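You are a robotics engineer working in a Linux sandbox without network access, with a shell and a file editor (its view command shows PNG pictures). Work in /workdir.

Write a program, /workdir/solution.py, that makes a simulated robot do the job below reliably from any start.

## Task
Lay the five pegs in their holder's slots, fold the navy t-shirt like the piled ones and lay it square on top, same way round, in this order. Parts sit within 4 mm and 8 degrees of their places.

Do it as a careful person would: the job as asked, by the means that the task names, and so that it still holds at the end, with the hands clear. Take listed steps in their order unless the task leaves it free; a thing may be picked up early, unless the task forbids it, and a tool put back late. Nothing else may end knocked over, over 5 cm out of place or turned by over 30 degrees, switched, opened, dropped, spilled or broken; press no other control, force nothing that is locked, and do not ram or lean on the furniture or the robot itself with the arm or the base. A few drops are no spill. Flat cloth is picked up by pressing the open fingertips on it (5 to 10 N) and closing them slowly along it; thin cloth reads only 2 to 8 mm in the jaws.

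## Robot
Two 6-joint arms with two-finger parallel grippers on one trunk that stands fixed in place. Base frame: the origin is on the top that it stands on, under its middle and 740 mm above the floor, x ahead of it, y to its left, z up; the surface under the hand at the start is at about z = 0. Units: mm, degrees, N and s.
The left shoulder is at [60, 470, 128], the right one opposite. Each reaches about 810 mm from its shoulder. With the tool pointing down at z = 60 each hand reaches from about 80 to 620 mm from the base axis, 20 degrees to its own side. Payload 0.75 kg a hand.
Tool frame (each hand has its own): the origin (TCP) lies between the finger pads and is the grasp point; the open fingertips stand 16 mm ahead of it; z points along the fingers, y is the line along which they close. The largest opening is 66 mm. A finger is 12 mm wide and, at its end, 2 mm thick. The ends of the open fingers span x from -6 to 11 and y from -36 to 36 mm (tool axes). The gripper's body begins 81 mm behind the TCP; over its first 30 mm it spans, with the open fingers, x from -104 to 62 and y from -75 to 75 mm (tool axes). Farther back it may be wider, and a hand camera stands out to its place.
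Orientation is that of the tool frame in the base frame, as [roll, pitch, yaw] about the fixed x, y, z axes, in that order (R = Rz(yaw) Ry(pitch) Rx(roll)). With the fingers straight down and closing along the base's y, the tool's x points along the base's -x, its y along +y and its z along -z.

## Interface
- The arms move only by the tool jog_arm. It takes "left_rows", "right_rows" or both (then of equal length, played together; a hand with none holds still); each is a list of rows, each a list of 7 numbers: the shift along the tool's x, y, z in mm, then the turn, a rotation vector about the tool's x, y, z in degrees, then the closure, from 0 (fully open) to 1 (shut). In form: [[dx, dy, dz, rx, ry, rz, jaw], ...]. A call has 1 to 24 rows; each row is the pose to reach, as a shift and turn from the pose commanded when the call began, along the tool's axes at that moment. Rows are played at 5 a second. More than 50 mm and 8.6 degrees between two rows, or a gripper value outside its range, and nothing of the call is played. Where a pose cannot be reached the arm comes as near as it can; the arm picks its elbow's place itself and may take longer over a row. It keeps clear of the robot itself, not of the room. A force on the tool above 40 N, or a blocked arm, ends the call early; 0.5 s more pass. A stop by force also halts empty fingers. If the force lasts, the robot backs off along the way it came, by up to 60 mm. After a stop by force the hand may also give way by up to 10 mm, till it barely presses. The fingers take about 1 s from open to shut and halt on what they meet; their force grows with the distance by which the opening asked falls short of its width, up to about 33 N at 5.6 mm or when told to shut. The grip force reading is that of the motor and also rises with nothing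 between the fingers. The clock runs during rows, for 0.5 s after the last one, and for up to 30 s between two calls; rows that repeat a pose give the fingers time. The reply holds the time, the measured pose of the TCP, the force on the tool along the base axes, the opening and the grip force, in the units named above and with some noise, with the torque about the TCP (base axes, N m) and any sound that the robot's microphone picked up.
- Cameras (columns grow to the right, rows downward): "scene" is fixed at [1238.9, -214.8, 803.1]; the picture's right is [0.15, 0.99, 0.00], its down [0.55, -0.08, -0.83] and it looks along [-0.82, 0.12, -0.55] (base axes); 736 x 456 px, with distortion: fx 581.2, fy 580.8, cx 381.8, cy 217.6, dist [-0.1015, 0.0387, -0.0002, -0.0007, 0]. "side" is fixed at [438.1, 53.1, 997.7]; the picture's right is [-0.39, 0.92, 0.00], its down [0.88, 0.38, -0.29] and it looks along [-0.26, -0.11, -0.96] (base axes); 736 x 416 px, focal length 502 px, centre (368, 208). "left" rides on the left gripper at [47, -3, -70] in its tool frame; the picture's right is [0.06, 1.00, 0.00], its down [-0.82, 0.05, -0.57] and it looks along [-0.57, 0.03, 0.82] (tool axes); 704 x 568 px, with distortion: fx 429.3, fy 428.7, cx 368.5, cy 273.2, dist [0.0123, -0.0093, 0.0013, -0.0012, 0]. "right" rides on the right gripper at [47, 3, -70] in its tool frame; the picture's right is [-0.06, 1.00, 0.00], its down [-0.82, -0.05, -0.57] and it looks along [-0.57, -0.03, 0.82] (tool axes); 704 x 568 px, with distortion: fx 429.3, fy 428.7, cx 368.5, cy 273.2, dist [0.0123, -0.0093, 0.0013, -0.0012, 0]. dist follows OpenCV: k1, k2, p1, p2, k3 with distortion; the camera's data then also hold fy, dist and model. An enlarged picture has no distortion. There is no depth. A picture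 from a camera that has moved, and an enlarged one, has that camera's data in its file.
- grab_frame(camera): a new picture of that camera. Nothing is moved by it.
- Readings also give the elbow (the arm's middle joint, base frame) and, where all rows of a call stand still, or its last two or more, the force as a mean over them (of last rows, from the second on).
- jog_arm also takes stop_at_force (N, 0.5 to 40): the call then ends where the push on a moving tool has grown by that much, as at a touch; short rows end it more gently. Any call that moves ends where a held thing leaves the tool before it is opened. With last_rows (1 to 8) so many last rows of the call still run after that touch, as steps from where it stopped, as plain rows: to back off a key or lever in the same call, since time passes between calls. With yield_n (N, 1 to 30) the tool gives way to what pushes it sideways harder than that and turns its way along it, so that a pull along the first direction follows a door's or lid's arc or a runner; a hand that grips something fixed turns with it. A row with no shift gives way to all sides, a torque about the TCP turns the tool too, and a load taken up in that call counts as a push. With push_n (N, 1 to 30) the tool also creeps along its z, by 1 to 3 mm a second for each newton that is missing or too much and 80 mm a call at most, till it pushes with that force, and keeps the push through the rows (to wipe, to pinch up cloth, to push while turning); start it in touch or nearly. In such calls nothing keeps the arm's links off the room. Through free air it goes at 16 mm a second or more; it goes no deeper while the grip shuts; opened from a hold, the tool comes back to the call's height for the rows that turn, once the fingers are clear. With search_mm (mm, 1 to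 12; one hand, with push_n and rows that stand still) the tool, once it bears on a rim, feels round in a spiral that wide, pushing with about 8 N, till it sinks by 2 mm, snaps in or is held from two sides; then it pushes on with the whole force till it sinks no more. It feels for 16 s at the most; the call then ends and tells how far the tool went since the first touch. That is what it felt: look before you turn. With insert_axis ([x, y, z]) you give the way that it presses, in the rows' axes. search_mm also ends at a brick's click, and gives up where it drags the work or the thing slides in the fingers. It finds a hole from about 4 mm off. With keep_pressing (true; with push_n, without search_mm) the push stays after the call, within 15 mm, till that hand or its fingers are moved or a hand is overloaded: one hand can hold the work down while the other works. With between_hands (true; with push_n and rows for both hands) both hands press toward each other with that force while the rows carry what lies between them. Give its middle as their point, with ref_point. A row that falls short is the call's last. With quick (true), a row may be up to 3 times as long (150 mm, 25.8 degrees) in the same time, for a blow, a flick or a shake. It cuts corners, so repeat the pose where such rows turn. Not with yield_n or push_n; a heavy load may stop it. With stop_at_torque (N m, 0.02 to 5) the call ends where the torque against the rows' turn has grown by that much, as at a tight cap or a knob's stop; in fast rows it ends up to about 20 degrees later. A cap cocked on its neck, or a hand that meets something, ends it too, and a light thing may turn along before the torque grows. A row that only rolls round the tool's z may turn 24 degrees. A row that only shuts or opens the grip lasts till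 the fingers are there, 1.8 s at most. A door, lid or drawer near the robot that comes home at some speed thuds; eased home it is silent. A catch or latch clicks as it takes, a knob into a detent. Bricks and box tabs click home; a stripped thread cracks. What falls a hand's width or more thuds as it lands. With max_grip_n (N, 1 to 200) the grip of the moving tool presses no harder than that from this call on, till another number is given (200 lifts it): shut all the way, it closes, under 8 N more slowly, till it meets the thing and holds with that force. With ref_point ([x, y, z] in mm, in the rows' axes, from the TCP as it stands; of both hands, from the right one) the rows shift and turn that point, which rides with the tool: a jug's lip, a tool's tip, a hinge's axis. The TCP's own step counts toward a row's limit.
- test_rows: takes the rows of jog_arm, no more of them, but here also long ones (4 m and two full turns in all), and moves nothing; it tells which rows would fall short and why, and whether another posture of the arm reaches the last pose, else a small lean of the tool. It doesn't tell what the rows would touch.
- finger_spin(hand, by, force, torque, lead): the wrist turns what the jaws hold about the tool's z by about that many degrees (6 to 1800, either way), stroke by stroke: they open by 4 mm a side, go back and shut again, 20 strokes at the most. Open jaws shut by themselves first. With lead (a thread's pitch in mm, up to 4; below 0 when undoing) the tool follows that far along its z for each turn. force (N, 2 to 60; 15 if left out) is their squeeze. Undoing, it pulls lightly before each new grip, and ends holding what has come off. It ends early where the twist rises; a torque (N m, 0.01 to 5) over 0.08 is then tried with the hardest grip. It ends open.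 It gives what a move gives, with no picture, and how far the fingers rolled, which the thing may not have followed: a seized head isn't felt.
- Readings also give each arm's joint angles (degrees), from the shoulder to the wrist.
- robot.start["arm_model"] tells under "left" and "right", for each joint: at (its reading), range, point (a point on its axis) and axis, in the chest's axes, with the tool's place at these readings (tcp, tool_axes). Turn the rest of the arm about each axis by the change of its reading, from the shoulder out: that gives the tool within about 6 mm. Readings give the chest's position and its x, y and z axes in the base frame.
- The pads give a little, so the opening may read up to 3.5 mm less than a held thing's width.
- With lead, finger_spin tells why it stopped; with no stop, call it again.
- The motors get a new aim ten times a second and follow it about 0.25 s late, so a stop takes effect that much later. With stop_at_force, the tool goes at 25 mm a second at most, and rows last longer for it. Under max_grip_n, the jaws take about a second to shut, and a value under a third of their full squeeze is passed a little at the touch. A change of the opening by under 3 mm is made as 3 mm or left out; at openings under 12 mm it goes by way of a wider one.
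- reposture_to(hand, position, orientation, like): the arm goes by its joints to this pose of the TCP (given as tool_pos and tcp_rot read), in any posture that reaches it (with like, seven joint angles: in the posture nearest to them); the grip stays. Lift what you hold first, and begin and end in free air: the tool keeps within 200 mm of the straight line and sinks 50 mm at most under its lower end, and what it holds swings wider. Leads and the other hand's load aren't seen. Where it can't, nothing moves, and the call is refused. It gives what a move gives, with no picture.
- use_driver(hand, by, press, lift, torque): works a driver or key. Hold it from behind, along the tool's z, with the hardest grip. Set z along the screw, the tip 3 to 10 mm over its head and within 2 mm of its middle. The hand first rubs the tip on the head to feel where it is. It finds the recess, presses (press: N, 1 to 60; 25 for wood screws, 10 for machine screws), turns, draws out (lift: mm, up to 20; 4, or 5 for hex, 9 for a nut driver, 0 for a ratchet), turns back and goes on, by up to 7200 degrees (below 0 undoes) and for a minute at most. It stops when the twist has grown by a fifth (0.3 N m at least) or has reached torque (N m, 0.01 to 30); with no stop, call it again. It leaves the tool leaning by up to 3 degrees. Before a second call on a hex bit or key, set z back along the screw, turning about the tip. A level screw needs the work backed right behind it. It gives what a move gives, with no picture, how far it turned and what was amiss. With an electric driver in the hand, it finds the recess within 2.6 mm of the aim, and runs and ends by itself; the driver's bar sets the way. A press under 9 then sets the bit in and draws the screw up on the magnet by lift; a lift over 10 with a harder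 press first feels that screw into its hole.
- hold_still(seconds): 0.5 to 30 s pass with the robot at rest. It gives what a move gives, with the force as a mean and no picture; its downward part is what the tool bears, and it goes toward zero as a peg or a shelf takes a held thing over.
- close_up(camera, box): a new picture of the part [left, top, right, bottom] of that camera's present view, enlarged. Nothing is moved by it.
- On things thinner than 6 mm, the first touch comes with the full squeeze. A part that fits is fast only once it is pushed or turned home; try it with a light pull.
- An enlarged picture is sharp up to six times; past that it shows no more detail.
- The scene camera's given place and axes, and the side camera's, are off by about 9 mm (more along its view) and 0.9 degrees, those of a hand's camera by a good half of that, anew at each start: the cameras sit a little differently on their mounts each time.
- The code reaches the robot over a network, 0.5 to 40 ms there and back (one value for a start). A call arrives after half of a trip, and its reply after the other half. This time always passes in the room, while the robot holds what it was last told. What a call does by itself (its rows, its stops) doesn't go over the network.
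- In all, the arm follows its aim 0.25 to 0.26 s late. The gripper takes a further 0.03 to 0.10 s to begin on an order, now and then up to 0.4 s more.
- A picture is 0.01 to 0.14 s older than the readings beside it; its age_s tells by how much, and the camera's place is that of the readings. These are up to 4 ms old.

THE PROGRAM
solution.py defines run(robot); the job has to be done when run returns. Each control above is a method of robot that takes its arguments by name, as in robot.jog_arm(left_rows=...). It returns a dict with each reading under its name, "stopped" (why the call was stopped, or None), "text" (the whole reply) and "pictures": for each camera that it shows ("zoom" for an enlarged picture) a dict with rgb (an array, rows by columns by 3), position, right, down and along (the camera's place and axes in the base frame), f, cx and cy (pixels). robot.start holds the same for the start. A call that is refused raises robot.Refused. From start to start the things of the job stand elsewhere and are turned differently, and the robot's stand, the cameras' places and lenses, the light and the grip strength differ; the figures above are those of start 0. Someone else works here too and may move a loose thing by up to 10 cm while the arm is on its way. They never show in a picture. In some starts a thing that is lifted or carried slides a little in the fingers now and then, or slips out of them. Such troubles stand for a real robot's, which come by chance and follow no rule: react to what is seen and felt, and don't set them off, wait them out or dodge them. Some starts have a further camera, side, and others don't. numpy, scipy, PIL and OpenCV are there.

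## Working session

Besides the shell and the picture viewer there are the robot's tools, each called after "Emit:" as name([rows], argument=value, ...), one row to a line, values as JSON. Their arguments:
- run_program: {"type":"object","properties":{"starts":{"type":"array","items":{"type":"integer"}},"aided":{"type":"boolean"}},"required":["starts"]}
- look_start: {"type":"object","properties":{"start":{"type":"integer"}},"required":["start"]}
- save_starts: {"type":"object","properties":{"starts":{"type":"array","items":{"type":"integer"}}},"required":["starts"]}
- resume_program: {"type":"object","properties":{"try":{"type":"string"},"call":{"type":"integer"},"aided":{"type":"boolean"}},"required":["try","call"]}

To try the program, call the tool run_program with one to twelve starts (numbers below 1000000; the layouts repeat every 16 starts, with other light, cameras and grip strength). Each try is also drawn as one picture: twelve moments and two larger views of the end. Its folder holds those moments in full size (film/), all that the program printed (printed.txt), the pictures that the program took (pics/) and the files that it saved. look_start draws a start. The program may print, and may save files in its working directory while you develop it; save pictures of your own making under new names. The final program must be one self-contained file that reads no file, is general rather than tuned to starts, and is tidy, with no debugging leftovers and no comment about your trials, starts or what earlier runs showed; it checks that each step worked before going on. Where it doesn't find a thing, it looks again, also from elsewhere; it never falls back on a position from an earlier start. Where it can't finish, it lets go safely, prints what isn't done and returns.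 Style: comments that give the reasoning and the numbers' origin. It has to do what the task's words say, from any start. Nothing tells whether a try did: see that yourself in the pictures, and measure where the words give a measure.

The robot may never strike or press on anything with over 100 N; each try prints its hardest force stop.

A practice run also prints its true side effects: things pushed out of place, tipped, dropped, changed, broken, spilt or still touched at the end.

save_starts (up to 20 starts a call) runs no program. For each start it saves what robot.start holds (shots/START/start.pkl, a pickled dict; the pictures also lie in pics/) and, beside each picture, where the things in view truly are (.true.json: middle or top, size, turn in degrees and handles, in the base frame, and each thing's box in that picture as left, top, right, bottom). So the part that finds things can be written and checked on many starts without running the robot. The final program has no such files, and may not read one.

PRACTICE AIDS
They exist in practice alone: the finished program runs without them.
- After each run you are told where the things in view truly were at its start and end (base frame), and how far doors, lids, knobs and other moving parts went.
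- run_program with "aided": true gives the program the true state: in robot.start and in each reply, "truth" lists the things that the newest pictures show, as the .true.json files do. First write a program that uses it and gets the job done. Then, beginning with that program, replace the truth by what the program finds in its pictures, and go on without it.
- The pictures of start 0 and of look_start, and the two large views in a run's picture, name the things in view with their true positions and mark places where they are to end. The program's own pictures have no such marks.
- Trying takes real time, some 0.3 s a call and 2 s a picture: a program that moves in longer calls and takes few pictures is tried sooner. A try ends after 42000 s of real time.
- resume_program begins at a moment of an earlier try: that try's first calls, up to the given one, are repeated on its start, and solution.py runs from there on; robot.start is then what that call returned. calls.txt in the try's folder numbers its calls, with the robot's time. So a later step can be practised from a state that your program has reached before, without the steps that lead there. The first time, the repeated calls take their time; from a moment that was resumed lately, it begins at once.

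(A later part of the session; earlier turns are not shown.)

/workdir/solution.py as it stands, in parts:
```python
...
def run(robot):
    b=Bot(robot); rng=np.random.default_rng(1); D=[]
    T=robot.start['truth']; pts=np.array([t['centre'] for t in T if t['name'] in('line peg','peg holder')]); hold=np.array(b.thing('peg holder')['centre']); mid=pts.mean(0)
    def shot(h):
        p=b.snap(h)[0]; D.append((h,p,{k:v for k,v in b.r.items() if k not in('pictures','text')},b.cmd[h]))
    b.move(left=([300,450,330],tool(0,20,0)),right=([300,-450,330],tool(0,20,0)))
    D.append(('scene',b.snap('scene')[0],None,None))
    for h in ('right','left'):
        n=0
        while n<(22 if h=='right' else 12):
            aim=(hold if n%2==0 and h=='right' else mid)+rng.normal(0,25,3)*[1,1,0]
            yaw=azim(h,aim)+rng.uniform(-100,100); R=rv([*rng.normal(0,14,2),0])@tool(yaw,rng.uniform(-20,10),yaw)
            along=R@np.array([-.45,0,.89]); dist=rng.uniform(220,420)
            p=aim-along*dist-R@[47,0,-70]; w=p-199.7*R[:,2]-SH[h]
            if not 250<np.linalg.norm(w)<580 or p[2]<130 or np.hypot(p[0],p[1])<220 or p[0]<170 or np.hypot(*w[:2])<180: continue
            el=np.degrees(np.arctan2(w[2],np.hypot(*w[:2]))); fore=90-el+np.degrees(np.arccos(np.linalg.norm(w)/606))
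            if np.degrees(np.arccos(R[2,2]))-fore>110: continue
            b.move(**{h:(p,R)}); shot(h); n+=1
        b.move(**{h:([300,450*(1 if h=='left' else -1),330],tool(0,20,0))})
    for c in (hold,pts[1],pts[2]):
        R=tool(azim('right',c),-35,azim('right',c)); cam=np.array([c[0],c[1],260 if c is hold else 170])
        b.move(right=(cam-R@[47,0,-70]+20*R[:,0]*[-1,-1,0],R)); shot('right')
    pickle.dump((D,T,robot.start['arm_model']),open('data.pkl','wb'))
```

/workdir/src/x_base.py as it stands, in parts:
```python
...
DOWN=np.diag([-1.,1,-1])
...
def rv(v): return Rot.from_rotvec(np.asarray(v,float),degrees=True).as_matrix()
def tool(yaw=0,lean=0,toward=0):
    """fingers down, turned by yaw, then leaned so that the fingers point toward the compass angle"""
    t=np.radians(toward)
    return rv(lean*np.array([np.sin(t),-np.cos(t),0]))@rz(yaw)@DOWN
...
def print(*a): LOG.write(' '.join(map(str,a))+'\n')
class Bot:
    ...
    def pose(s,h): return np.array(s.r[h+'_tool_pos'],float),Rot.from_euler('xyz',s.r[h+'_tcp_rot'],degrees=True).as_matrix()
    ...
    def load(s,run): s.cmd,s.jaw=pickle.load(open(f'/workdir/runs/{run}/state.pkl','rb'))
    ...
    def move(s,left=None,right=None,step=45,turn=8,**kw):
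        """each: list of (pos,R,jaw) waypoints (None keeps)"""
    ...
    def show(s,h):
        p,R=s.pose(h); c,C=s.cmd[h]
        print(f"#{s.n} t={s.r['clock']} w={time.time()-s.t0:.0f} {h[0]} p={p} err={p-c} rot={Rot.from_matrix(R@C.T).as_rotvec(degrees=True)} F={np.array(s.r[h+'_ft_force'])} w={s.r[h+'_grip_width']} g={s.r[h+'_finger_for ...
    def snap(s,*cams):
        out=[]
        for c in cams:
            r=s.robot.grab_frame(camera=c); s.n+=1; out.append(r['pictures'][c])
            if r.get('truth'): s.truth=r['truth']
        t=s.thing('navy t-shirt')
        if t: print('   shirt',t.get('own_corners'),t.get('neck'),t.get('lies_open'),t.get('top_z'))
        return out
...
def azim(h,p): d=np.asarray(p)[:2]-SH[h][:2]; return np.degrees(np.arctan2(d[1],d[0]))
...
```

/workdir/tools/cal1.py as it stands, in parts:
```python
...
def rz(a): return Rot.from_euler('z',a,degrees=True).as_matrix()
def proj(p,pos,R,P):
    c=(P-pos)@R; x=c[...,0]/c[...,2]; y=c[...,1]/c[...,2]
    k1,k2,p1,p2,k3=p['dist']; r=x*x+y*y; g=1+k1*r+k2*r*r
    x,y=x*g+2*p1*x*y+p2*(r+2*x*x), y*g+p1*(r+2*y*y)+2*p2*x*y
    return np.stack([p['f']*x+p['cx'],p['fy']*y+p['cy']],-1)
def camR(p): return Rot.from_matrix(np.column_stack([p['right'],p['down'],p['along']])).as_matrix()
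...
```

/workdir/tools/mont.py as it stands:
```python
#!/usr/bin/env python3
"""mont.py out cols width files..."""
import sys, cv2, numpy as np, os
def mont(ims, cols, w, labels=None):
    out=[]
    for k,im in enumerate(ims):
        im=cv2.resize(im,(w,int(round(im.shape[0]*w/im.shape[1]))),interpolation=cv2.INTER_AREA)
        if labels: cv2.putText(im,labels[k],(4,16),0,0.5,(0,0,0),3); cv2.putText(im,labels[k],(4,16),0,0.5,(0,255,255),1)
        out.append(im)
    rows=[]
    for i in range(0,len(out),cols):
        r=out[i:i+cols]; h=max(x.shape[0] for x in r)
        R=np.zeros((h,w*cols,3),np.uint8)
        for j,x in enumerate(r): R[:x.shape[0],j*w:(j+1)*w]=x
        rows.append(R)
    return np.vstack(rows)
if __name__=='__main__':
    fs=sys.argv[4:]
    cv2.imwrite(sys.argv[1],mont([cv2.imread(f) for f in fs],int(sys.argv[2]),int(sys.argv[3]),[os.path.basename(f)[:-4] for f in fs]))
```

```bash
cd /workdir; cat > tools/cal2.py <<'EOF'
import sys; sys.path.insert(0,'tools')
from cal1 import *
def fk(m,q):
    R=np.eye(3); t=np.zeros(3); A=[];Pp=[]
    for j in (0,1,3,4,5,6):
        a=np.array(m['axis'][j]); a/=np.linalg.norm(a); p=np.array(m['point'][j])+[0,0,128]
        A.append(R@a); Pp.append(R@p+t); Q=Rot.from_rotvec(a*(q[j]-m['at'][j]),degrees=True).as_matrix()
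        t=t+R@(p-Q@p); R=R@Q
    return np.array(A),np.array(Pp),R@(np.array(m['tcp'])+[0,0,128])+t,R@np.array(m['tool_axes']).T
def feats(A,Pp,tcp,Rt):
    g=np.array([0,0,-1.]); com=[(Pp[1]+Pp[2])/2,(Pp[2]+Pp[4])/2,tcp-130*Rt[:,2]-15*Rt[:,0]]; ms=[.8,.8,.9]
    tau=np.zeros(6)
    for j in range(1,6):
        for c,m,first in zip(com,ms,(1,2,5)):
            if j<=first: tau[j]+=m*9.8e-3*np.cross(c-Pp[j],g)@A[j]
    return tau
if __name__=='__main__':
 for st in (0,5,8,3):
  D,T,AM=pickle.load(open(f'runs/008_start{st}/data.pkl','rb')); out=pickle.load(open(f'v/hp{st}.pkl','rb'))
  h=[t for t in T if t['name']=='peg holder'][0]; hc=np.array(h['centre'])*[1,1,0]
  for hand in ('right','left'):
    obs=[]
    for k,hd,o in out:
        if hd!=hand: continue
        _,p,r,cmd=D[k]; A,Pp,tcp,Rt=fk(AM[hand],r[hand+'_joint angles']); tr=np.array(r[hand+'_tool_pos']); Rr=Rot.from_euler('xyz',r[hand+'_tcp_rot'],degrees=True).as_matrix()
        dq=np.sign(np.array(r[hand+'_joint angles'])-np.array((D[k-1][2] or r)[hand+'_joint angles']))[[0,1,3,4,5,6]]
        obs.append((p,A,Pp,tr,Rr,feats(A,Pp,tcp,Rt),o,tcp-tr,dq))
    if len(obs)<8: continue
    print(st,hand,len(obs),'fk-read',np.abs([o[7] for o in obs]).max(0))
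    for name,sig in (('off+cam',dict()),('+sag',dict(sag=1)),('+sag+base',dict(sag=1,base=1)),('+sag+play',dict(sag=1,play=1)),('+sag+dirplay',dict(sag=1,dp=1)),('all',dict(sag=1,play=1,base=1,dp=1))):
        S=np.r_[[3]*6,[3]*3,[.5]*3,[sig.get('sag',1e-4)*v for v in (1e-3,.5,.5,2,2,1e-3)],[sig.get('base',1e-4)*v for v in(8,8,8,1,1,1e-3)],[sig.get('play',1e-4)]*6,[sig.get('dp',1e-4)]*6,.3,.3,.3]
        def cam(x,o):
            p,A,Pp,tr,Rr,tau=o[:6]; d=x[:6]+x[12:18]*tau+x[24:30]*np.tanh(tau/.05)+x[30:36]*o[8]
            pos=np.array(p['position'])+Rr@x[6:9]; R=Rot.from_rotvec(Rr@x[9:12],degrees=True).as_matrix()@camR(p)
            for j in range(5,-1,-1):
                Q=Rot.from_rotvec(A[j]*d[j],degrees=True).as_matrix(); pos=Pp[j]+Q@(pos-Pp[j]); R=Q@R
            Q=Rot.from_rotvec(x[21:24],degrees=True).as_matrix()
            return Pp[0]+Q@(pos-Pp[0])+x[18:21],Q@R
        def res(z):
            x=z*S; r=[]
            for o in obs:
                _,P,e,n,_,_=o[6]; P=(P-hc)@rz(x[38]).T+hc+[x[36],x[37],0]
                r.append(((proj(o[0],*cam(x,o),P[::3])-e[::3])*n[::3]).sum(1))
            return np.concatenate(r+[z*3])
        r=least_squares(res,np.zeros(len(S)),loss='soft_l1',f_scale=2); x=r.x*S
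        print('  ',name,'rms px',r.fun[:-len(S)].std().round(2),'off',x[:6].round(1),'cam',x[6:12].round(1),*(['sag',x[12:18].round(1),'base',x[18:23].round(1),'play',x[24:30].round(1),'dp',x[30:36].round(1)] if name=='all' else []))
EOF
python3 tools/cal2.py
```

```text
0 right 13 fk-read [0.61 0.27 0.46]
   off+cam rms px 0.7 off [ 1.5  0.9 -1.2 -3.4  1.4 -4.4] cam [-1.2 -4.8 -2.3  0.1 -0.  -0. ]
   +sag rms px 0.67 off [ 1.5  0.3 -1.6 -3.4  1.7 -4.4] cam [-1.5 -4.8 -0.2  0.1 -0.  -0. ]
   +sag+base rms px 0.62 off [ 0.7 -0.6 -1.4 -3.4  1.7 -4.4] cam [-0.6 -4.5 -1.1  0.2 -0.2 -0. ]
   +sag+play rms px 0.65 off [ 1.5  0.4 -2.2 -3.4  1.7 -4.3] cam [-1.6 -5.   0.   0.1 -0.  -0. ]
   +sag+dirplay rms px 0.5 off [ 1.6  0.5 -1.2 -3.5  1.6 -4.3] cam [-1.7 -4.4  0.   0.1  0.  -0. ]
   all rms px 0.37 off [ 1.2 -0.4 -1.  -3.5  1.7 -3.9] cam [-0.7 -3.7 -0.3  0.1 -0.1 -0. ] sag [ 0.   0.1  0.   1.1 -0.3  0. ] base [ 2.3  3.1 -1.3 -0.2  0.3] play [-0.  -0.  -0.1 -0.1 -0.   0.5] dp [-0.1 -0.  -0.  -0.1  0.1 -0.1]
5 right 15 fk-read [0.22 0.3  0.46]
   off+cam rms px 0.54 off [ 0.3 -0.  -0.2 -1.2  2.6  0. ] cam [-0.2 -0.9  9.3 -0.1 -0.2  0. ]
   +sag rms px 0.65 off [-0.4  1.6 -1.  -1.2  2.4  0. ] cam [-0.3 -0.6  6.6 -0.1 -0.1  0. ]
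   +sag+base rms px 0.43 off [ 0.7  0.1  0.7 -1.2  2.4  0.3] cam [ 0.9 -0.1  7.7 -0.1 -0.2  0. ]
   +sag+play rms px 0.6 off [-0.4  1.6 -1.  -1.2  2.3  0.2] cam [-0.5 -0.3  6.2 -0.  -0.   0. ]
   +sag+dirplay rms px 0.59 off [-0.4  1.4 -0.9 -1.2  2.5  0.3] cam [-0.4  0.1  7.2 -0.  -0.1  0. ]
   all rms px 0.34 off [ 0.7 -0.3  0.3 -1.2  2.3  0.4] cam [ 1.1  0.5  5.7 -0.  -0.2  0. ] sag [ 0.   0.   0.1 -0.3 -1.4 -0. ] base [10.7 -0.  -2.5  0.1 -0.1] play [-0.  -0.   0.  -0.   0.1 -0.5] dp [ 0.   0.   0.  -0.   0.  -0.1]
5 left 12 fk-read [0.42 0.57 0.65]
   off+cam rms px 0.46 off [-0.8 -0.1 -0.1  2.4 -0.  -2.2] cam [ 1.   2.1  0.2 -0.4 -0.1  0. ]
   +sag rms px 0.41 off [-0.9 -0.4 -0.3  2.5  0.2 -2.1] cam [ 0.1  1.6  1.3 -0.5  0.   0. ]
   +sag+base rms px 0.4 off [-1.  -0.3 -0.5  2.5  0.2 -2.2] cam [-0.   1.8  1.2 -0.5  0.   0. ]
   +sag+play rms px 0.4 off [-0.8 -0.3 -0.1  2.4  0.2 -2.2] cam [ 0.2  1.8  1.1 -0.4 -0.   0. ]
   +sag+dirplay rms px 0.31 off [-0.8 -0.4  0.2  2.4  0.3 -2. ] cam [ 0.2  1.8  0.4 -0.4  0.1  0. ]
   all rms px 0.3 off [-0.9 -0.  -0.1  2.4  0.2 -2. ] cam [ 0.   1.9  0.6 -0.4  0.1  0. ] sag [-0.  -0.   0.  -0.2 -1.5  0. ] base [-1.2  0.9  0.4 -0.  -0.1] play [-0. -0. -0.  0.  0.  0.] dp [ 0.  -0.  -0.  -0.  -0.1  0. ]
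3 right 10 fk-read [0.31 0.34 0.45]
   off+cam rms px 0.49 off [-2.3 -0.3 -0.7  2.   3.4 -2.1] cam [ 5.4  3.6  1.2 -0.3 -0.1 -0.1]
   +sag rms px 0.4 off [-2.1  0.4  1.8  1.9  3.5 -2.5] cam [ 6.3  2.9  0.2 -0.3 -0.2 -0.1]
   +sag+base rms px 0.38 off [-0.9  0.3  1.2  1.9  3.4 -2.3] cam [ 5.4  3.2  1.  -0.4 -0.  -0.1]
   +sag+play rms px 0.38 off [-2.1  0.5  1.8  1.8  3.6 -2.5] cam [ 6.3  2.9 -0.1 -0.3 -0.1 -0.1]
   +sag+dirplay rms px 0.36 off [-2.1  0.9  0.9  1.9  3.6 -2.6] cam [ 6.3  3.  -0.2 -0.2 -0.1 -0.1]
   all rms px 0.33 off [-1.   0.4  0.2  2.   3.5 -2.4] cam [ 5.1  3.2  0.1 -0.3  0.1 -0.1] sag [-0.  -0.1 -0.3  0.1 -0.1  0. ] base [ 7.  -1.9 -0.   0.2  0.2] play [-0.   0.   0.   0.  -0.1  0. ] dp [-0.   0.1 -0.  -0.  -0.1  0.1]
```

```bash
cd /workdir
cat > tools/cal3.py <<'EOF'
import sys; sys.path.insert(0,'tools')
from cal1 import *
SH={'left':np.array([60.,470,128]),'right':np.array([60.,-470,128])}
L1,L2,L3=305.9,300.,199.7
def ik(h,p,R):
    w=p-L3*R[:,2]-SH[h]; d=np.linalg.norm(w); a=np.arctan2(w[1],w[0]); c=np.arccos(np.clip((d*d-L1*L1-L2*L2)/(2*L1*L2),-1,1))
    b=np.arctan2(np.hypot(*w[:2]),w[2])-np.arctan2(L2*np.sin(c),L1+L2*np.cos(c))
    e=Rot.from_matrix(Rot.from_euler('ZY',[a,b+c]).as_matrix().T@R).as_euler('ZYZ')
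    return np.degrees(np.r_[a,b,c,e])
print([np.round(pickle.load(open(f'shots/{i}/start.pkl','rb'))['right_tcp_rot'],1).tolist() for i in range(0,16,2)])
for st in (0,5,8):
  D,T,AM=pickle.load(open(f'runs/008_start{st}/data.pkl','rb')); s0=pickle.load(open(f'shots/{st}/start.pkl','rb'))
  for h in ('right','left'):
    R0=Rot.from_euler('xyz',s0[h+'_tcp_rot'],degrees=True).as_matrix(); p0=np.array(s0[h+'_tool_pos'])+[0,0,6]; G=np.diag([-1.,1,-1])@R0.T
    Q=[];C=[]
    for hand,p,r,cmd in D:
        if hand!=h: continue
        Q.append(ik(h,np.array(r[h+'_tool_pos']),Rot.from_euler('xyz',r[h+'_tcp_rot'],degrees=True).as_matrix())); C.append(ik(h,p0+G@(cmd[0]-p0),G@cmd[1])); J=r[h+'_joint angles']
    Q=np.array(Q);C=np.array(C); E=(Q-C); print(st,h,'q',Q[-1],J)
    if st==0:
        for q,e,d in list(zip(Q[1:],E[1:],np.diff(C,axis=0)))[:9]: print(q.round(0),e,np.sign(d))
EOF
python3 tools/cal3.py
python3 - <<'EOF'
import cv2,numpy as np,pickle,sys
sys.path.insert(0,'tools'); from mont import mont
ims=[]
for st in (0,5,8,3):
  D,T,AM=pickle.load(open(f'runs/008_start{st}/data.pkl','rb'))
  for h in('left','right'):
    m=np.median([d[1]['rgb'] for d in D if d[0]==h],0).astype('u1')[:,:,::-1]
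    ims.append(np.clip(m[130:330,130:600]*1.6,0,255).astype('u1'))
cv2.imwrite('v/a.png',mont(ims,2,705))
EOF
```

```text
[[-179.1, -0.6, -179.8], [-179.0, -0.8, -179.7], [-179.7, -1.0, 180.0], [-179.1, -0.8, -179.7], [-179.2, -0.6, -179.6], [-179.1, -0.8, -179.7], [-179.1, -0.8, -179.6], [-179.2, -1.0, -179.8]]
0 right q [ 41.29  28.34  82.23   2.97 104.22   4.58] [41.3, 17.2, 0.0, 93.4, 3.0, 104.3, 4.5]
[ 68.  22.  50.   1. 109.  61.] [-0.4  -0.13  1.78 -0.1  -0.66 -0.98] [ 1.  1. -1. -1.  1.  1.]
[ 12. -10.  96.  14. 109.  36.] [ 0.43  0.87 -0.54 -0.16  0.08 -0.1 ] [-1. -1.  1.  1. -1. -1.]
[ 46.  26.  73.   3.  82. -79.] [-0.45 -0.12  1.34 -0.05  0.15 -0.18] [ 1.  1. -1. -1. -1. -1.]
[ 12. -10.  89.  22. 103.  47.] [ 0.3   0.87 -0.11 -0.39 -0.15 -0.69] [-1. -1.  1.  1.  1.  1.]
[ 62.  23.  53.   2. 104.  56.] [-0.13  0.18  0.73 -0.01  0.01  0.  ] [ 1.  1. -1. -1.  1.  1.]
[ 39.  16.  61. -23. 123. -55.] [ 0.44  1.11 -0.47  0.25  0.56  0.19] [-1. -1.  1. -1.  1. -1.]
[ 68.   1.  91. -18.  79. -23.] [-0.82  0.8  -1.01  0.75  1.38 -1.46] [ 1. -1.  1.  1. -1.  1.]
[ 10.  10.  87.  -0.  93. -82.] [-0.03 -0.52  0.87  0.02  0.32 -0.25] [-1.  1. -1.  1.  1. -1.]
[59. 35. 61. -1. 90. 24.] [ 0.55  0.33  0.97  0.12 -0.04 -0.3 ] [ 1.  1. -1. -1. -1.  1.]
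0 left q [-50.41  26.9   53.73  -5.33  94.87  37.71] [50.4, 15.7, 0.0, 64.9, 5.3, 94.9, -37.7]
[-59.  32.  62.  -1.  74.   7.] [-0.2   1.21  0.84 -0.41  0.29  0.61] [-1. -1.  1.  1. -1. -1.]
[-49.  30.  58.  -8.  84.  61.] [-0.28  1.24  1.11  0.26  0.27 -0.26] [ 1. -1. -1. -1.  1.  1.]
[-66.  10.  79.  23.  65.  71.] [-0.02  0.76  0.21 -0.63  0.62  0.02] [-1. -1.  1.  1. -1.  1.]
[-51.  36.  59. -11.  77.  39.] [-0.16 -0.05  0.96  0.59  0.76  0.51] [ 1.  1. -1. -1.  1. -1.]
[-43.  27.  64. -12.  73.  86.] [-0.12  1.35  0.4   0.13  0.28 -0.01] [ 1. -1.  1.  1. -1.  1.]
[-72.  32.  46.   7.  98. -29.] [ 0.08 -0.06  1.14 -0.07  0.38  0.83] [-1.  1. -1.  1.  1. -1.]
[-46.  31.  55. -31.  81. -61.] [-0.04  1.18  0.12  0.61  0.88  0.5 ] [ 1. -1.  1. -1. -1. -1.]
[-61.  34.  46.  11.  86.  79.] [ 0.34  1.82 -0.58 -0.48  0.73 -0.05] [-1.  1. -1.  1.  1.  1.]
[-61.  18.  65.  -7.  85. -28.] [-0.08  1.61 -0.53  0.1   0.85  0.82] [ 1. -1.  1. -1. -1. -1.]
5 right q [ 18.1   68.59  20.97   0.99 121.54   0.43] [18.1, 57.4, 0.0, 32.2, 1.0, 121.5, 0.3]
5 left q [-74.63  10.09  89.05  15.58  55.99  -2.16] [74.6, -1.1, 0.0, 100.2, -15.5, 56.1, 2.1]
8 right q [ 39.35  69.12   7.22  16.14 126.37  29.51] [39.3, 58.0, 0.0, 18.3, 16.2, 126.5, 29.6]
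8 left q [-65.14  40.91  40.45  -8.82  92.28 -86.39] [65.1, 29.7, 0.0, 51.6, 8.8, 92.3, 86.4]
```

View /workdir/v/a.png

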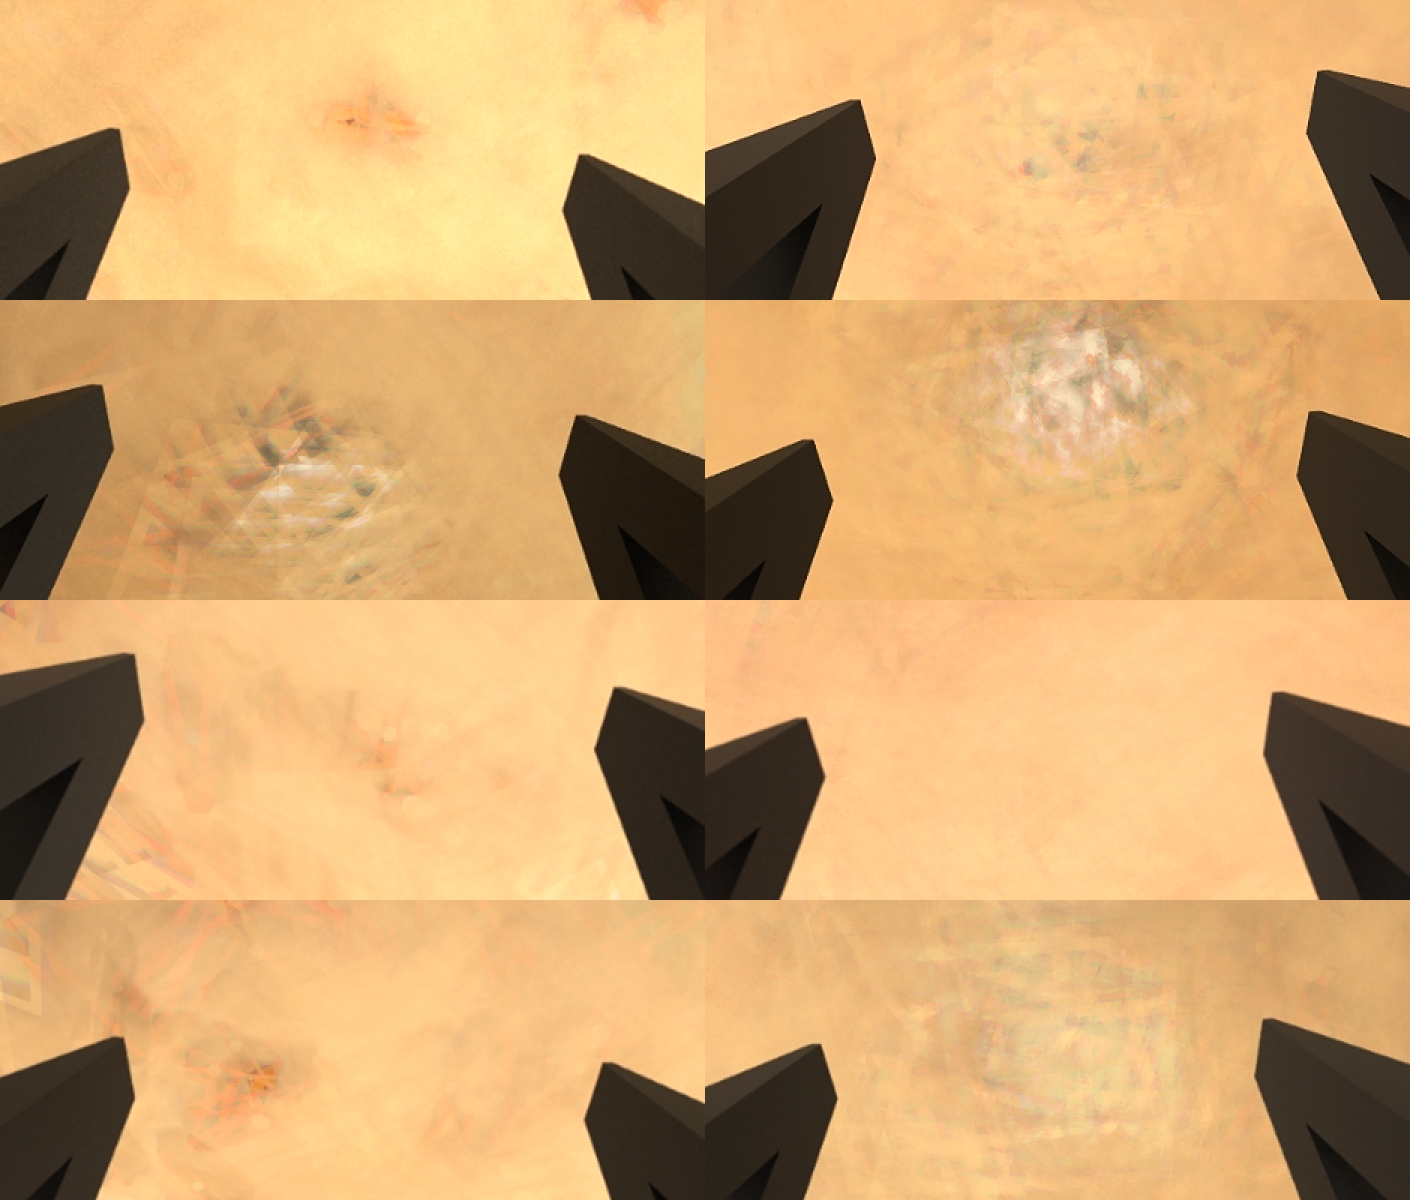

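```bash
cd /workdir; cat > tools/fing.py <<'EOF'
import sys; sys.path.insert(0,'tools')
from cal1 import *
def corners(rgb):
    g=cv2.resize(rgb[...,0][110:380,110:620].astype('f4'),None,fx=4,fy=4,interpolation=cv2.INTER_CUBIC); g=cv2.GaussianBlur(g,(0,0),2)
    m=(g<(np.percentile(g,3)+np.median(g[:400]))/2).astype('u1'); n,l=cv2.connectedComponents(m); out=[]
    for s,col in((1,10),(-1,-10)):
        k=np.bincount(l[:,col][l[:,col]>0]).argmax(); y,x=np.nonzero(l==k); P=(np.c_[x,y]+.5)/4-.5+110
        out+=[P[(P@[s*.8,-.6]).argmax()],P[(P@[s,.12]).argmax()]]
    return np.array(out)
MOUNT={'left':([47,-3,-70],[[.06,1,0],[-.82,.05,-.57],[-.57,.03,.82]])}
rows=[]
for st in (0,5,8,3):
  D,T,AM=pickle.load(open(f'runs/008_start{st}/data.pkl','rb'))
  for h in('left','right'):
    ds=[d for d in D if d[0]==h]; m=np.median([d[1]['rgb'] for d in ds],0); c=corners(m); p,r=ds[0][1:3]
    Rt=Rot.from_euler('xyz',r[h+'_tcp_rot'],degrees=True).as_matrix(); pos=Rt.T@(p['position']-r[h+'_tool_pos']); R=Rt.T@camR(p); w=r[h+'_grip_width']
    F=lambda a,b:np.array([[a,-w/2,16],[b,-w/2,16],[a,w/2,16],[b,w/2,16]])
    s=least_squares(lambda x:(proj(p,pos+x[:3],R,F(x[3]-5,-5))-c).ravel(),[0,0,0,10.])
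    print(st,h,pos,w,'cam shift, width',s.x,'res',abs(s.fun).max().round(1))
print(R.round(4))
X=[]
for i in range(16):
  d=pickle.load(open(f'shots/{i}/start.pkl','rb'))
  for h in('left','right'):
    p=d['pictures'][h]; r=d
    try: c=corners(p['rgb'])
    except Exception: continue
    Rt=Rot.from_euler('xyz',r[h+'_tcp_rot'],degrees=True).as_matrix(); pos=Rt.T@(p['position']-r[h+'_tool_pos']); R=Rt.T@camR(p); w=r[h+'_grip_width']
    s=least_squares(lambda x:(proj(p,pos+x[:3],R,F(x[3]-5,-5))-c).ravel(),[0,0,0,10.])
    if abs(s.fun).max()<4 and abs(s.x[:3]).max()<15: X.append(s.x)
X=np.array(X); print(len(X),X.mean(0),X.std(0))
EOF
python3 tools/fing.py
```

```text
0 left [ 47.02  -2.79 -69.53] 66.1 cam shift, width [2.56 0.87 3.82 9.97] res 0.8
0 right [ 47.39   2.41 -70.01] 66.1 cam shift, width [-4.19 -3.5  -0.95  9.88] res 1.4
5 left [ 47.11  -3.3  -69.94] 65.9 cam shift, width [-3.49  3.16  3.63 10.02] res 1.7
5 right [ 47.83   2.86 -69.67] 65.9 cam shift, width [-3.66  0.21  8.74  9.79] res 0.6
8 left [ 46.91  -2.8  -69.52] 65.9 cam shift, width [-7.75 -1.82  1.93  9.72] res 2.2
8 right [ 47.4    2.05 -69.5 ] 65.9 cam shift, width [-3.17  4.01  2.38  9.72] res 0.2
3 left [ 46.92  -3.2  -69.39] 66.0 cam shift, width [ 1.42 -0.26  7.7   9.89] res 0.2
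3 right [ 47.09   2.38 -69.45] 66.0 cam shift, width [2.61 3.86 0.   9.85] res 0.7
[[-0.06 -0.82 -0.57]
 [ 1.   -0.05 -0.03]
 [-0.   -0.58  0.82]]
12 [-2.87  1.21 -0.25  9.81] [4.36 3.18 5.58 0.08]
```

```bash
cd /workdir
cat > exp/m1.py <<'EOF'
L1,L2,L3=305.9,300.,199.7
def ik(h,p,R):
    w=p-L3*R[:,2]-SH[h]; d=np.linalg.norm(w); a=np.arctan2(w[1],w[0]); c=np.arccos(np.clip((d*d-L1*L1-L2*L2)/(2*L1*L2),-1,1))
    b=np.arctan2(np.hypot(*w[:2]),w[2])-np.arctan2(L2*np.sin(c),L1+L2*np.cos(c))
    e=Rot.from_matrix(Rot.from_euler('ZY',[a,b+c]).as_matrix().T@R).as_euler('ZYZ')
    return np.degrees(np.r_[a,b,c,e])
def run(robot):
    b=Bot(robot); rng=np.random.default_rng(2); h='right'; D=[]
    r=robot.reposture_to(hand=h,position=[320,-300,250],orientation=[180,0,180],like=b.r['right_joint angles']); b.r=r; print(r['text'])
    b.cmd[h]=(np.array([320.,-300,250]),DOWN); b.show(h)
    def rec(tag,prev): D.append((tag,prev,ik(h,*b.cmd[h]),ik(h,*b.pose(h)),b.r['clock']))
    for i in range(24):
        while True:
            p=np.array([rng.uniform(200,500),rng.uniform(-450,-50),rng.uniform(90,250)]); a=azim(h,p); R=tool(a+rng.uniform(-80,80),rng.uniform(0,25),a)
            q=ik(h,p,R)
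            if q[2]>25 and q[4]<118: break
        mid=p+rng.normal(0,20,3)*[1,1,.5]; Rm=rv(rng.normal(0,3,3))@R
        b.move(right=[(mid,Rm),(p,R)]); rec('move',ik(h,mid,Rm))
        if i%3==0:
            b.r=robot.hold_still(seconds=1); rec('hold',None)
        if i%3==1:
            rows=[]
            for k,amp in enumerate((1,-.8,.6,-.45,.3,-.15,0)): rows.append((p+amp*np.array([8,8,8]),rv(amp*np.array([1,1,1]))@R))
            b.move(right=rows); rec('dither',None)
    pickle.dump(D,open('data.pkl','wb'))
    pegs=sorted([t for t in robot.start['truth'] if t['name']=='line peg'],key=lambda t:t['centre'][1]); t=pegs[0]; c=np.array(t['centre'])
    a=azim(h,c); yaw=a+(t['yaw']-a+90)%180-90; R=tool(yaw); free=np.array([200,-330,0.]) if np.hypot(*(c[:2]-[200,-330]))>80 else np.array([350,-450,0.])
    free=np.array([480,-440,0.])
    b.move(right=[(free+[0,0,100],tool(0),.3),(free+[0,0,35],None)])
    for z in range(26,2,-3): b.move(right=(free+[0,0,z],None))
    b.move(right=(free+[0,0,30],None))
    r=robot.jog_arm(right_rows=[[0,0,0,0,0,0,.3]]*3,push_n=7); print(r['text']); b.r=r; b.cmd[h]=(b.pose(h)[0],b.cmd[h][1])
    b.move(right=[(free+[0,0,100],None),(c+[0,0,100],R,0.),(c+[0,0,18],R)]); b.snap(h)
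    b.move(right=(None,None,1.)); b.snap(h)
    b.move(right=(c+[0,0,80],R)); b.snap(h)
    b.move(right=(c+[0,0,18],R)); b.move(right=(None,None,0.)); 
    d=np.array([np.cos(np.radians(t['yaw'])),np.sin(np.radians(t['yaw'])),0])
    b.move(right=(c+[0,0,18]-25*d,R)); b.move(right=(None,None,1.)); b.snap(h)
    b.move(right=(None,None,0.)); b.move(right=(c+[0,0,80],R))
EOF
cat src/x_base.py exp/m1.py > solution.py
```

```text
(no output)
```

Emit:
run_program(starts=[0,7], aided=true)

```text
start 0: the program ran to its end; ended at 106 s after 66 calls; force stops 0; side effects: none; picture: runs/009_start0/film.png
truly, at the start (base frame, mm): peg holder middle [325.0, -342.0, 8.0], turned -177.0 degrees; line peg middle [430.0, 59.0, 8.0], turned 112.0 degrees; line peg middle [368.0, -62.0, 8.0], turned 111.0 degrees; line peg middle [438.0, -167.0, 8.0], turned -122.0 degrees; line peg middle [212.0, 54.0, 8.0], turned -133.0 degrees; line peg middle [240.0, -16.0, 8.0], turned 10.0 degrees; navy t-shirt middle [371.0, 252.0, 26.0], its own corners (two of the hem, then the upper outer ends) [[427.0, 272.0, 6.0], [398.0, 227.0, 2.0], [363.0, 286.0, 1.0], [363.0, 106.0, 7.0]], the middle of its top edge [329.0, 216.0, 2.0], 20% lying open
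truly, at the end (base frame, mm): peg holder middle [325.0, -342.0, 8.0], turned -177.0 degrees; line peg middle [430.0, 59.0, 8.0], turned 112.0 degrees; line peg middle [368.0, -62.0, 8.0], turned 111.0 degrees; line peg middle [445.0, -167.0, 8.0], turned -117.0 degrees; line peg middle [212.0, 54.0, 8.0], turned -133.0 degrees; line peg middle [240.0, -16.0, 8.0], turned 10.0 degrees; navy t-shirt middle [371.0, 252.0, 26.0], its own corners (two of the hem, then the upper outer ends) [[427.0, 272.0, 6.0], [398.0, 227.0, 2.0], [363.0, 286.0, 1.0], [363.0, 106.0, 7.0]], the middle of its top edge [329.0, 216.0, 2.0], 20% lying open

start 7: the program ran to its end; ended at 106 s after 66 calls; force stops 0; side effects: none; picture: runs/009_start7/film.png
truly, at the start (base frame, mm): peg holder middle [289.0, -337.0, 8.0], turned 85.0 degrees; line peg middle [304.0, -9.0, 8.0], turned 173.0 degrees; line peg middle [426.0, -42.0, 8.0], turned 137.0 degrees; line peg middle [165.0, -25.0, 8.0], turned -169.0 degrees; line peg middle [497.0, 52.0, 8.0], turned 84.0 degrees; line peg middle [389.0, -223.0, 8.0], turned -65.0 degrees; navy t-shirt middle [309.0, 256.0, 26.0], its own corners (two of the hem, then the upper outer ends) [[366.0, 273.0, 6.0], [335.0, 230.0, 2.0], [303.0, 291.0, 1.0], [295.0, 111.0, 7.0]], the middle of its top edge [265.0, 222.0, 2.0], 20% lying open
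truly, at the end (base frame, mm): peg holder middle [289.0, -337.0, 8.0], turned 85.0 degrees; line peg middle [304.0, -9.0, 8.0], turned 173.0 degrees; line peg middle [426.0, -42.0, 8.0], turned 137.0 degrees; line peg middle [165.0, -25.0, 8.0], turned -169.0 degrees; line peg middle [497.0, 52.0, 8.0], turned 84.0 degrees; line peg middle [388.0, -224.0, 8.0], turned -63.0 degrees; navy t-shirt middle [309.0, 256.0, 26.0], its own corners (two of the hem, then the upper outer ends) [[366.0, 273.0, 6.0], [335.0, 230.0, 2.0], [303.0, 291.0, 1.0], [295.0, 111.0, 7.0]], the middle of its top edge [265.0, 222.0, 2.0], 20% lying open
```

```bash
cd /workdir; d=runs/009_start0; head -22 $d/log.txt | grep -v -E "^left_|chest" | head -12; tail -50 $d/log.txt | grep -v -E "^left_|chest|shirt" | cut -c1-250; tools/mont.py v/a.png 4 400 $(ls runs/009*/pics/*.png | grep -v /000_)
python3 - <<'EOF'
import pickle,numpy as np
np.set_printoptions(precision=2,suppress=True,linewidth=200)
for st in (0,7):
    D=pickle.load(open(f'runs/009_start{st}/data.pkl','rb'))
    M=[d for d in D if d[0]=='move']; C=np.array([d[2] for d in M]); E=np.array([d[3]-d[2] for d in M]); S=np.clip((C-np.array([d[1] for d in M]))/1.,-1,1)
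    r=np.radians(C); t3=np.sin(r[:,1]+r[:,2]); t2=np.sin(r[:,1]); t5=np.sin(r[:,1]+r[:,2]+r[:,4]); co=[]
    for j in range(6):
        A=np.c_[S[:,j],np.ones(len(S)),t2,t3,t5] if j in(1,2,4) else np.c_[S[:,j],np.ones(len(S))]
        x=np.linalg.lstsq(A,E[:,j],rcond=None)[0]; print(st,j,x,(E[:,j]-A@x).std().round(2))
    for i,d in enumerate(D[:14]):
        if d[0]!='move': print(d[0],D[i-1][3]-d[2],'->',d[3]-d[2])
EOF
```

```text
clock: 1.4
right_tool_pos: [320.4, -297.1, 243.6]
right_tcp_rot: [-179.3, -1.1, -179.7]
right_ft_force: [2.5, 2.5, 1.9]
right_torque: [0.01, 0.04, -0.07]
right_grip_width: 66.1
right_finger_force: 0.0
right_joint angles: [33.5, -8.0, 0.0, 96.0, 0.1, 93.3, 33.2]
right_elbow: [75.1, -460.0, 433.0]
#0 t=1.4 w=1 r p=[ 320.4 -297.1  243.6] err=[ 0.4  2.9 -6.4] rot=[-0.7  1.1  0.3] F=[2.5 2.5 1.9] w=66.1 g=0.0
#1 t=3.1 w=2 r p=[ 280.  -331.9  216.4] err=[ 1.5 -1.3 -3.9] rot=[-0.1  0.8 -0.1] F=[1.7 1.  0.5] w=66.1 g=0.1
#2 t=7.2 w=4 r p=[ 246.2 -277.8  193.3] err=[ 1.2 -0.9 -3.8] rot=[-1.   0.8  0.1] F=[1.8 1.8 1.1] w=66.1 g=0.0
#29 t=75.5 w=42 r p=[ 494.  -353.8  174.9] err=[ -2.4  -2.  -10.9] rot=[-0.   1.2 -0.2] F=[-4.1 -1.2 -0.7] w=66.1 g=0.1
#30 t=77.4 w=43 r p=[ 382.4 -255.5  113.6] err=[ -4.5  -2.6 -15.4] rot=[-1.3  1.8  0.1] F=[-0.2  1.3 -2.3] w=66.1 g=0.1
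#31 t=81.7 w=45 r p=[ 382.3 -388.5  125.3] err=[-3.  -2.  -5.8] rot=[-0.3  1.1 -0. ] F=[-2.8 -0.8 -0.6] w=66.1 g=0.2
#32 t=83.6 w=46 r p=[ 382.6 -387.5  125.1] err=[-2.7 -1.  -6. ] rot=[-0.4  1.2 -0. ] F=[ 1.3  0.1 -0.2] w=66.1 g=0.0
#33 t=84.7 w=47 r p=[ 416.9 -423.   129.7] err=[-3.2  3.5 -6.6] rot=[-0.4  1.6 -0.3] F=[4.1 1.1 0. ] w=66.1 g=0.1
#34 t=86.3 w=48 r p=[ 480.7 -436.6   34. ] err=[ 0.7  3.4 -1. ] rot=[-0.2  0.5  0.1] F=[0.  0.2 2.3] w=46.5 g=0.1
#35 t=87.0 w=48 r p=[ 479.3 -436.5   23.6] err=[-0.7  3.5 -2.4] rot=[-0.2  0.5  0.1] F=[0.4 0.8 1.5] w=46.5 g=0.0
#36 t=87.8 w=49 r p=[ 479.  -437.    19.4] err=[-1.   3.  -3.6] rot=[-0.2  0.4  0.2] F=[0.  0.7 2.4] w=46.5 g=0.0
#37 t=88.5 w=49 r p=[ 479.  -437.2   17.5] err=[-1.   2.8 -2.5] rot=[-0.2  0.5  0.2] F=[-2.6  0.5  6.5] w=46.5 g=0.1
#38 t=89.2 w=50 r p=[ 479.  -437.1   17.4] err=[-1.   2.9  0.4] rot=[-0.2  0.5  0.4] F=[-2.8  0.2 11. ] w=46.5 g=0.2
#39 t=90.0 w=50 r p=[ 479.  -437.1   17.3] err=[-1.   2.9  3.3] rot=[-0.1  0.3  0.4] F=[-4.1  0.  15.6] w=46.5 g=0.1
#40 t=90.7 w=51 r p=[ 478.9 -437.1   17.2] err=[-1.1  2.9  6.2] rot=[-0.1 -0.   0.4] F=[-5.2 -1.  18.4] w=46.2 g=0.2
#41 t=91.5 w=51 r p=[ 478.8 -437.2   17.2] err=[-1.2  2.8  9.2] rot=[-0.1 -0.1  0.4] F=[-6.5 -0.7 21.4] w=46.2 g=0.1
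#42 t=92.2 w=51 r p=[ 478.8 -437.2   17.1] err=[-1.2  2.8 12.1] rot=[-0.1 -0.4  0.4] F=[-8.2 -0.7 25.1] w=46.2 g=0.1
#43 t=93.0 w=52 r p=[ 471.7 -438.1   18.6] err=[ -8.3   1.9 -11.4] rot=[-0.3  1.9  0.4] F=[-1.   1.1 -1.3] w=46.5 g=0.0
clock: 94.1
right_tool_pos: [476.1, -437.7, 18.9]
right_tcp_rot: [-179.8, -0.6, -179.6]
right_ft_force: [0.0, 1.1, 1.8]
right_mean force: [-1.3, 0.41, 0.14]
right_torque: [0.01, 0.04, -0.02]
right_grip_width: 46.5
right_finger_force: 0.0
right_joint angles: [4.5, 22.3, 0.0, 101.0, -0.2, 57.4, 4.2]
right_elbow: [228.0, -456.9, 383.2]
right joints allow a turn about the tool's z of: [170.0, -180.0]
#44 t=97.0 w=54 r p=[ 437.5 -173.4   26.9] err=[-0.5 -6.4  0.9] rot=[-0.5  0.5 -0. ] F=[-0.2  0.8  1.1] w=66.1 g=0.0
#46 t=98.6 w=56 r p=[ 437.8 -173.4   25.8] err=[-0.2 -6.4 -0.2] rot=[-0.4  0.5 -0. ] F=[0.5 1.3 4.1] w=17.5 g=32.4
#48 t=99.6 w=58 r p=[ 435.4 -175.1   73.2] err=[ -2.6  -8.1 -14.8] rot=[-1.6  2.  -0. ] F=[ 0.2  0.1 -1.4] w=17.5 g=32.7
#50 t=100.6 w=59 r p=[ 439.3 -172.    26.2] err=[ 1.3 -5.   0.2] rot=[-0.4  0.5 -0. ] F=[-0.1  0.4  0.8] w=17.5 g=32.9
#51 t=101.9 w=60 r p=[ 439.5 -171.6   25.2] err=[ 1.5 -4.6 -0.8] rot=[-0.4  0.5 -0. ] F=[ 0.5 -0.4  1.6] w=66.1 g=0.0
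#52 t=102.7 w=60 r p=[ 451.  -154.2   21.5] err=[-0.2 -8.4 -4.5] rot=[-0.8  1.  -0.1] F=[-3.4 -3.   0. ] w=66.1 g=0.1
#53 t=104.0 w=61 r p=[ 451.8 -153.2   21.6] err=[ 0.6 -7.4 -4.4] rot=[-0.8  0.8 -0.2] F=[-2.9 -2.8  1. ] w=19.6 g=32.8
#55 t=105.4 w=63 r p=[ 450.8 -152.8   21.8] err=[-0.4 -7.  -4.2] rot=[-0.7  1.1 -0.3] F=[-4.1 -2.6 -0.5] w=66.1 g=0.0
#56 t=106.3 w=63 r p=[ 439.4 -167.    76.8] err=[  1.4   0.  -11.2] rot=[-0.9  1.5  0.1] F=[ 3.8  3.1 -0.1] w=66.1 g=0.0
0 0 [-0.36 -0.01] 0.35
0 1 [-0.56  2.86  0.11 -2.08 -1.01] 0.36
0 2 [-0.61 -1.57  0.79  2.04  0.54] 0.38
0 3 [-0.22 -0.03] 0.18
0 4 [-0.26  0.33 -0.5  -0.33  0.41] 0.28
0 5 [-0.26  0.04] 0.44
hold [-0.8   0.66  0.15  0.52 -0.03 -0.78] -> [-0.68  0.54  0.39  0.28 -0.   -0.53]
dither [-0.34  0.98 -0.21  0.05  0.53 -0.48] -> [-0.17  0.11  0.8  -0.12 -0.02  0.22]
hold [ 0.07 -0.26  1.93  0.2  -0.35  0.14] -> [ 0.07 -0.14  1.67  0.09 -0.2   0.18]
dither [ 0.21  1.8  -0.05  0.22 -0.16 -0.53] -> [ 0.11  1.34  0.47 -0.22 -0.21 -0.15]
hold [-0.63 -0.32  1.    0.08 -0.15 -0.03] -> [-0.62 -0.27  0.98  0.24 -0.08 -0.2 ]
dither [-0.61  1.11  0.29 -0.2   0.07 -0.2 ] -> [ 0.03  0.99  0.55 -0.2   0.3   0.2 ]
7 0 [-0.29  0.  ] 0.11
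7 1 [-0.59  1.86  0.55 -1.21 -0.29] 0.23
7 2 [-0.62 -1.1   0.65  1.52  0.77] 0.3
7 3 [-0.23 -0.05] 0.16
7 4 [-0.22  1.98 -0.72 -1.75 -0.56] 0.16
7 5 [-0.46  0.03] 0.26
hold [-0.27  0.67 -0.1   0.15  0.09 -0.43] -> [-0.26  0.61 -0.    0.08  0.14 -0.3 ]
dither [-0.34  0.88 -0.17  0.28  0.55 -0.66] -> [-0.22  0.34  0.6   0.02  0.14 -0.17]
hold [ 0.12  0.14  1.82  0.15 -0.83  0.4 ] -> [ 0.11  0.38  1.39  0.04 -0.54  0.44]
dither [ 0.34  1.66 -0.25  0.22  0.19 -0.41] -> [ 0.07  0.9   0.73 -0.01 -0.1  -0.03]
hold [-0.05  0.08  0.76 -0.5   0.09  0.47] -> [ 0.02  0.3   0.66 -0.33  0.28  0.53]
dither [-0.4   1.26  0.94  0.04 -0.16 -0.65] -> [-0.18  0.98  0.58  0.16  0.27 -0.06]
```

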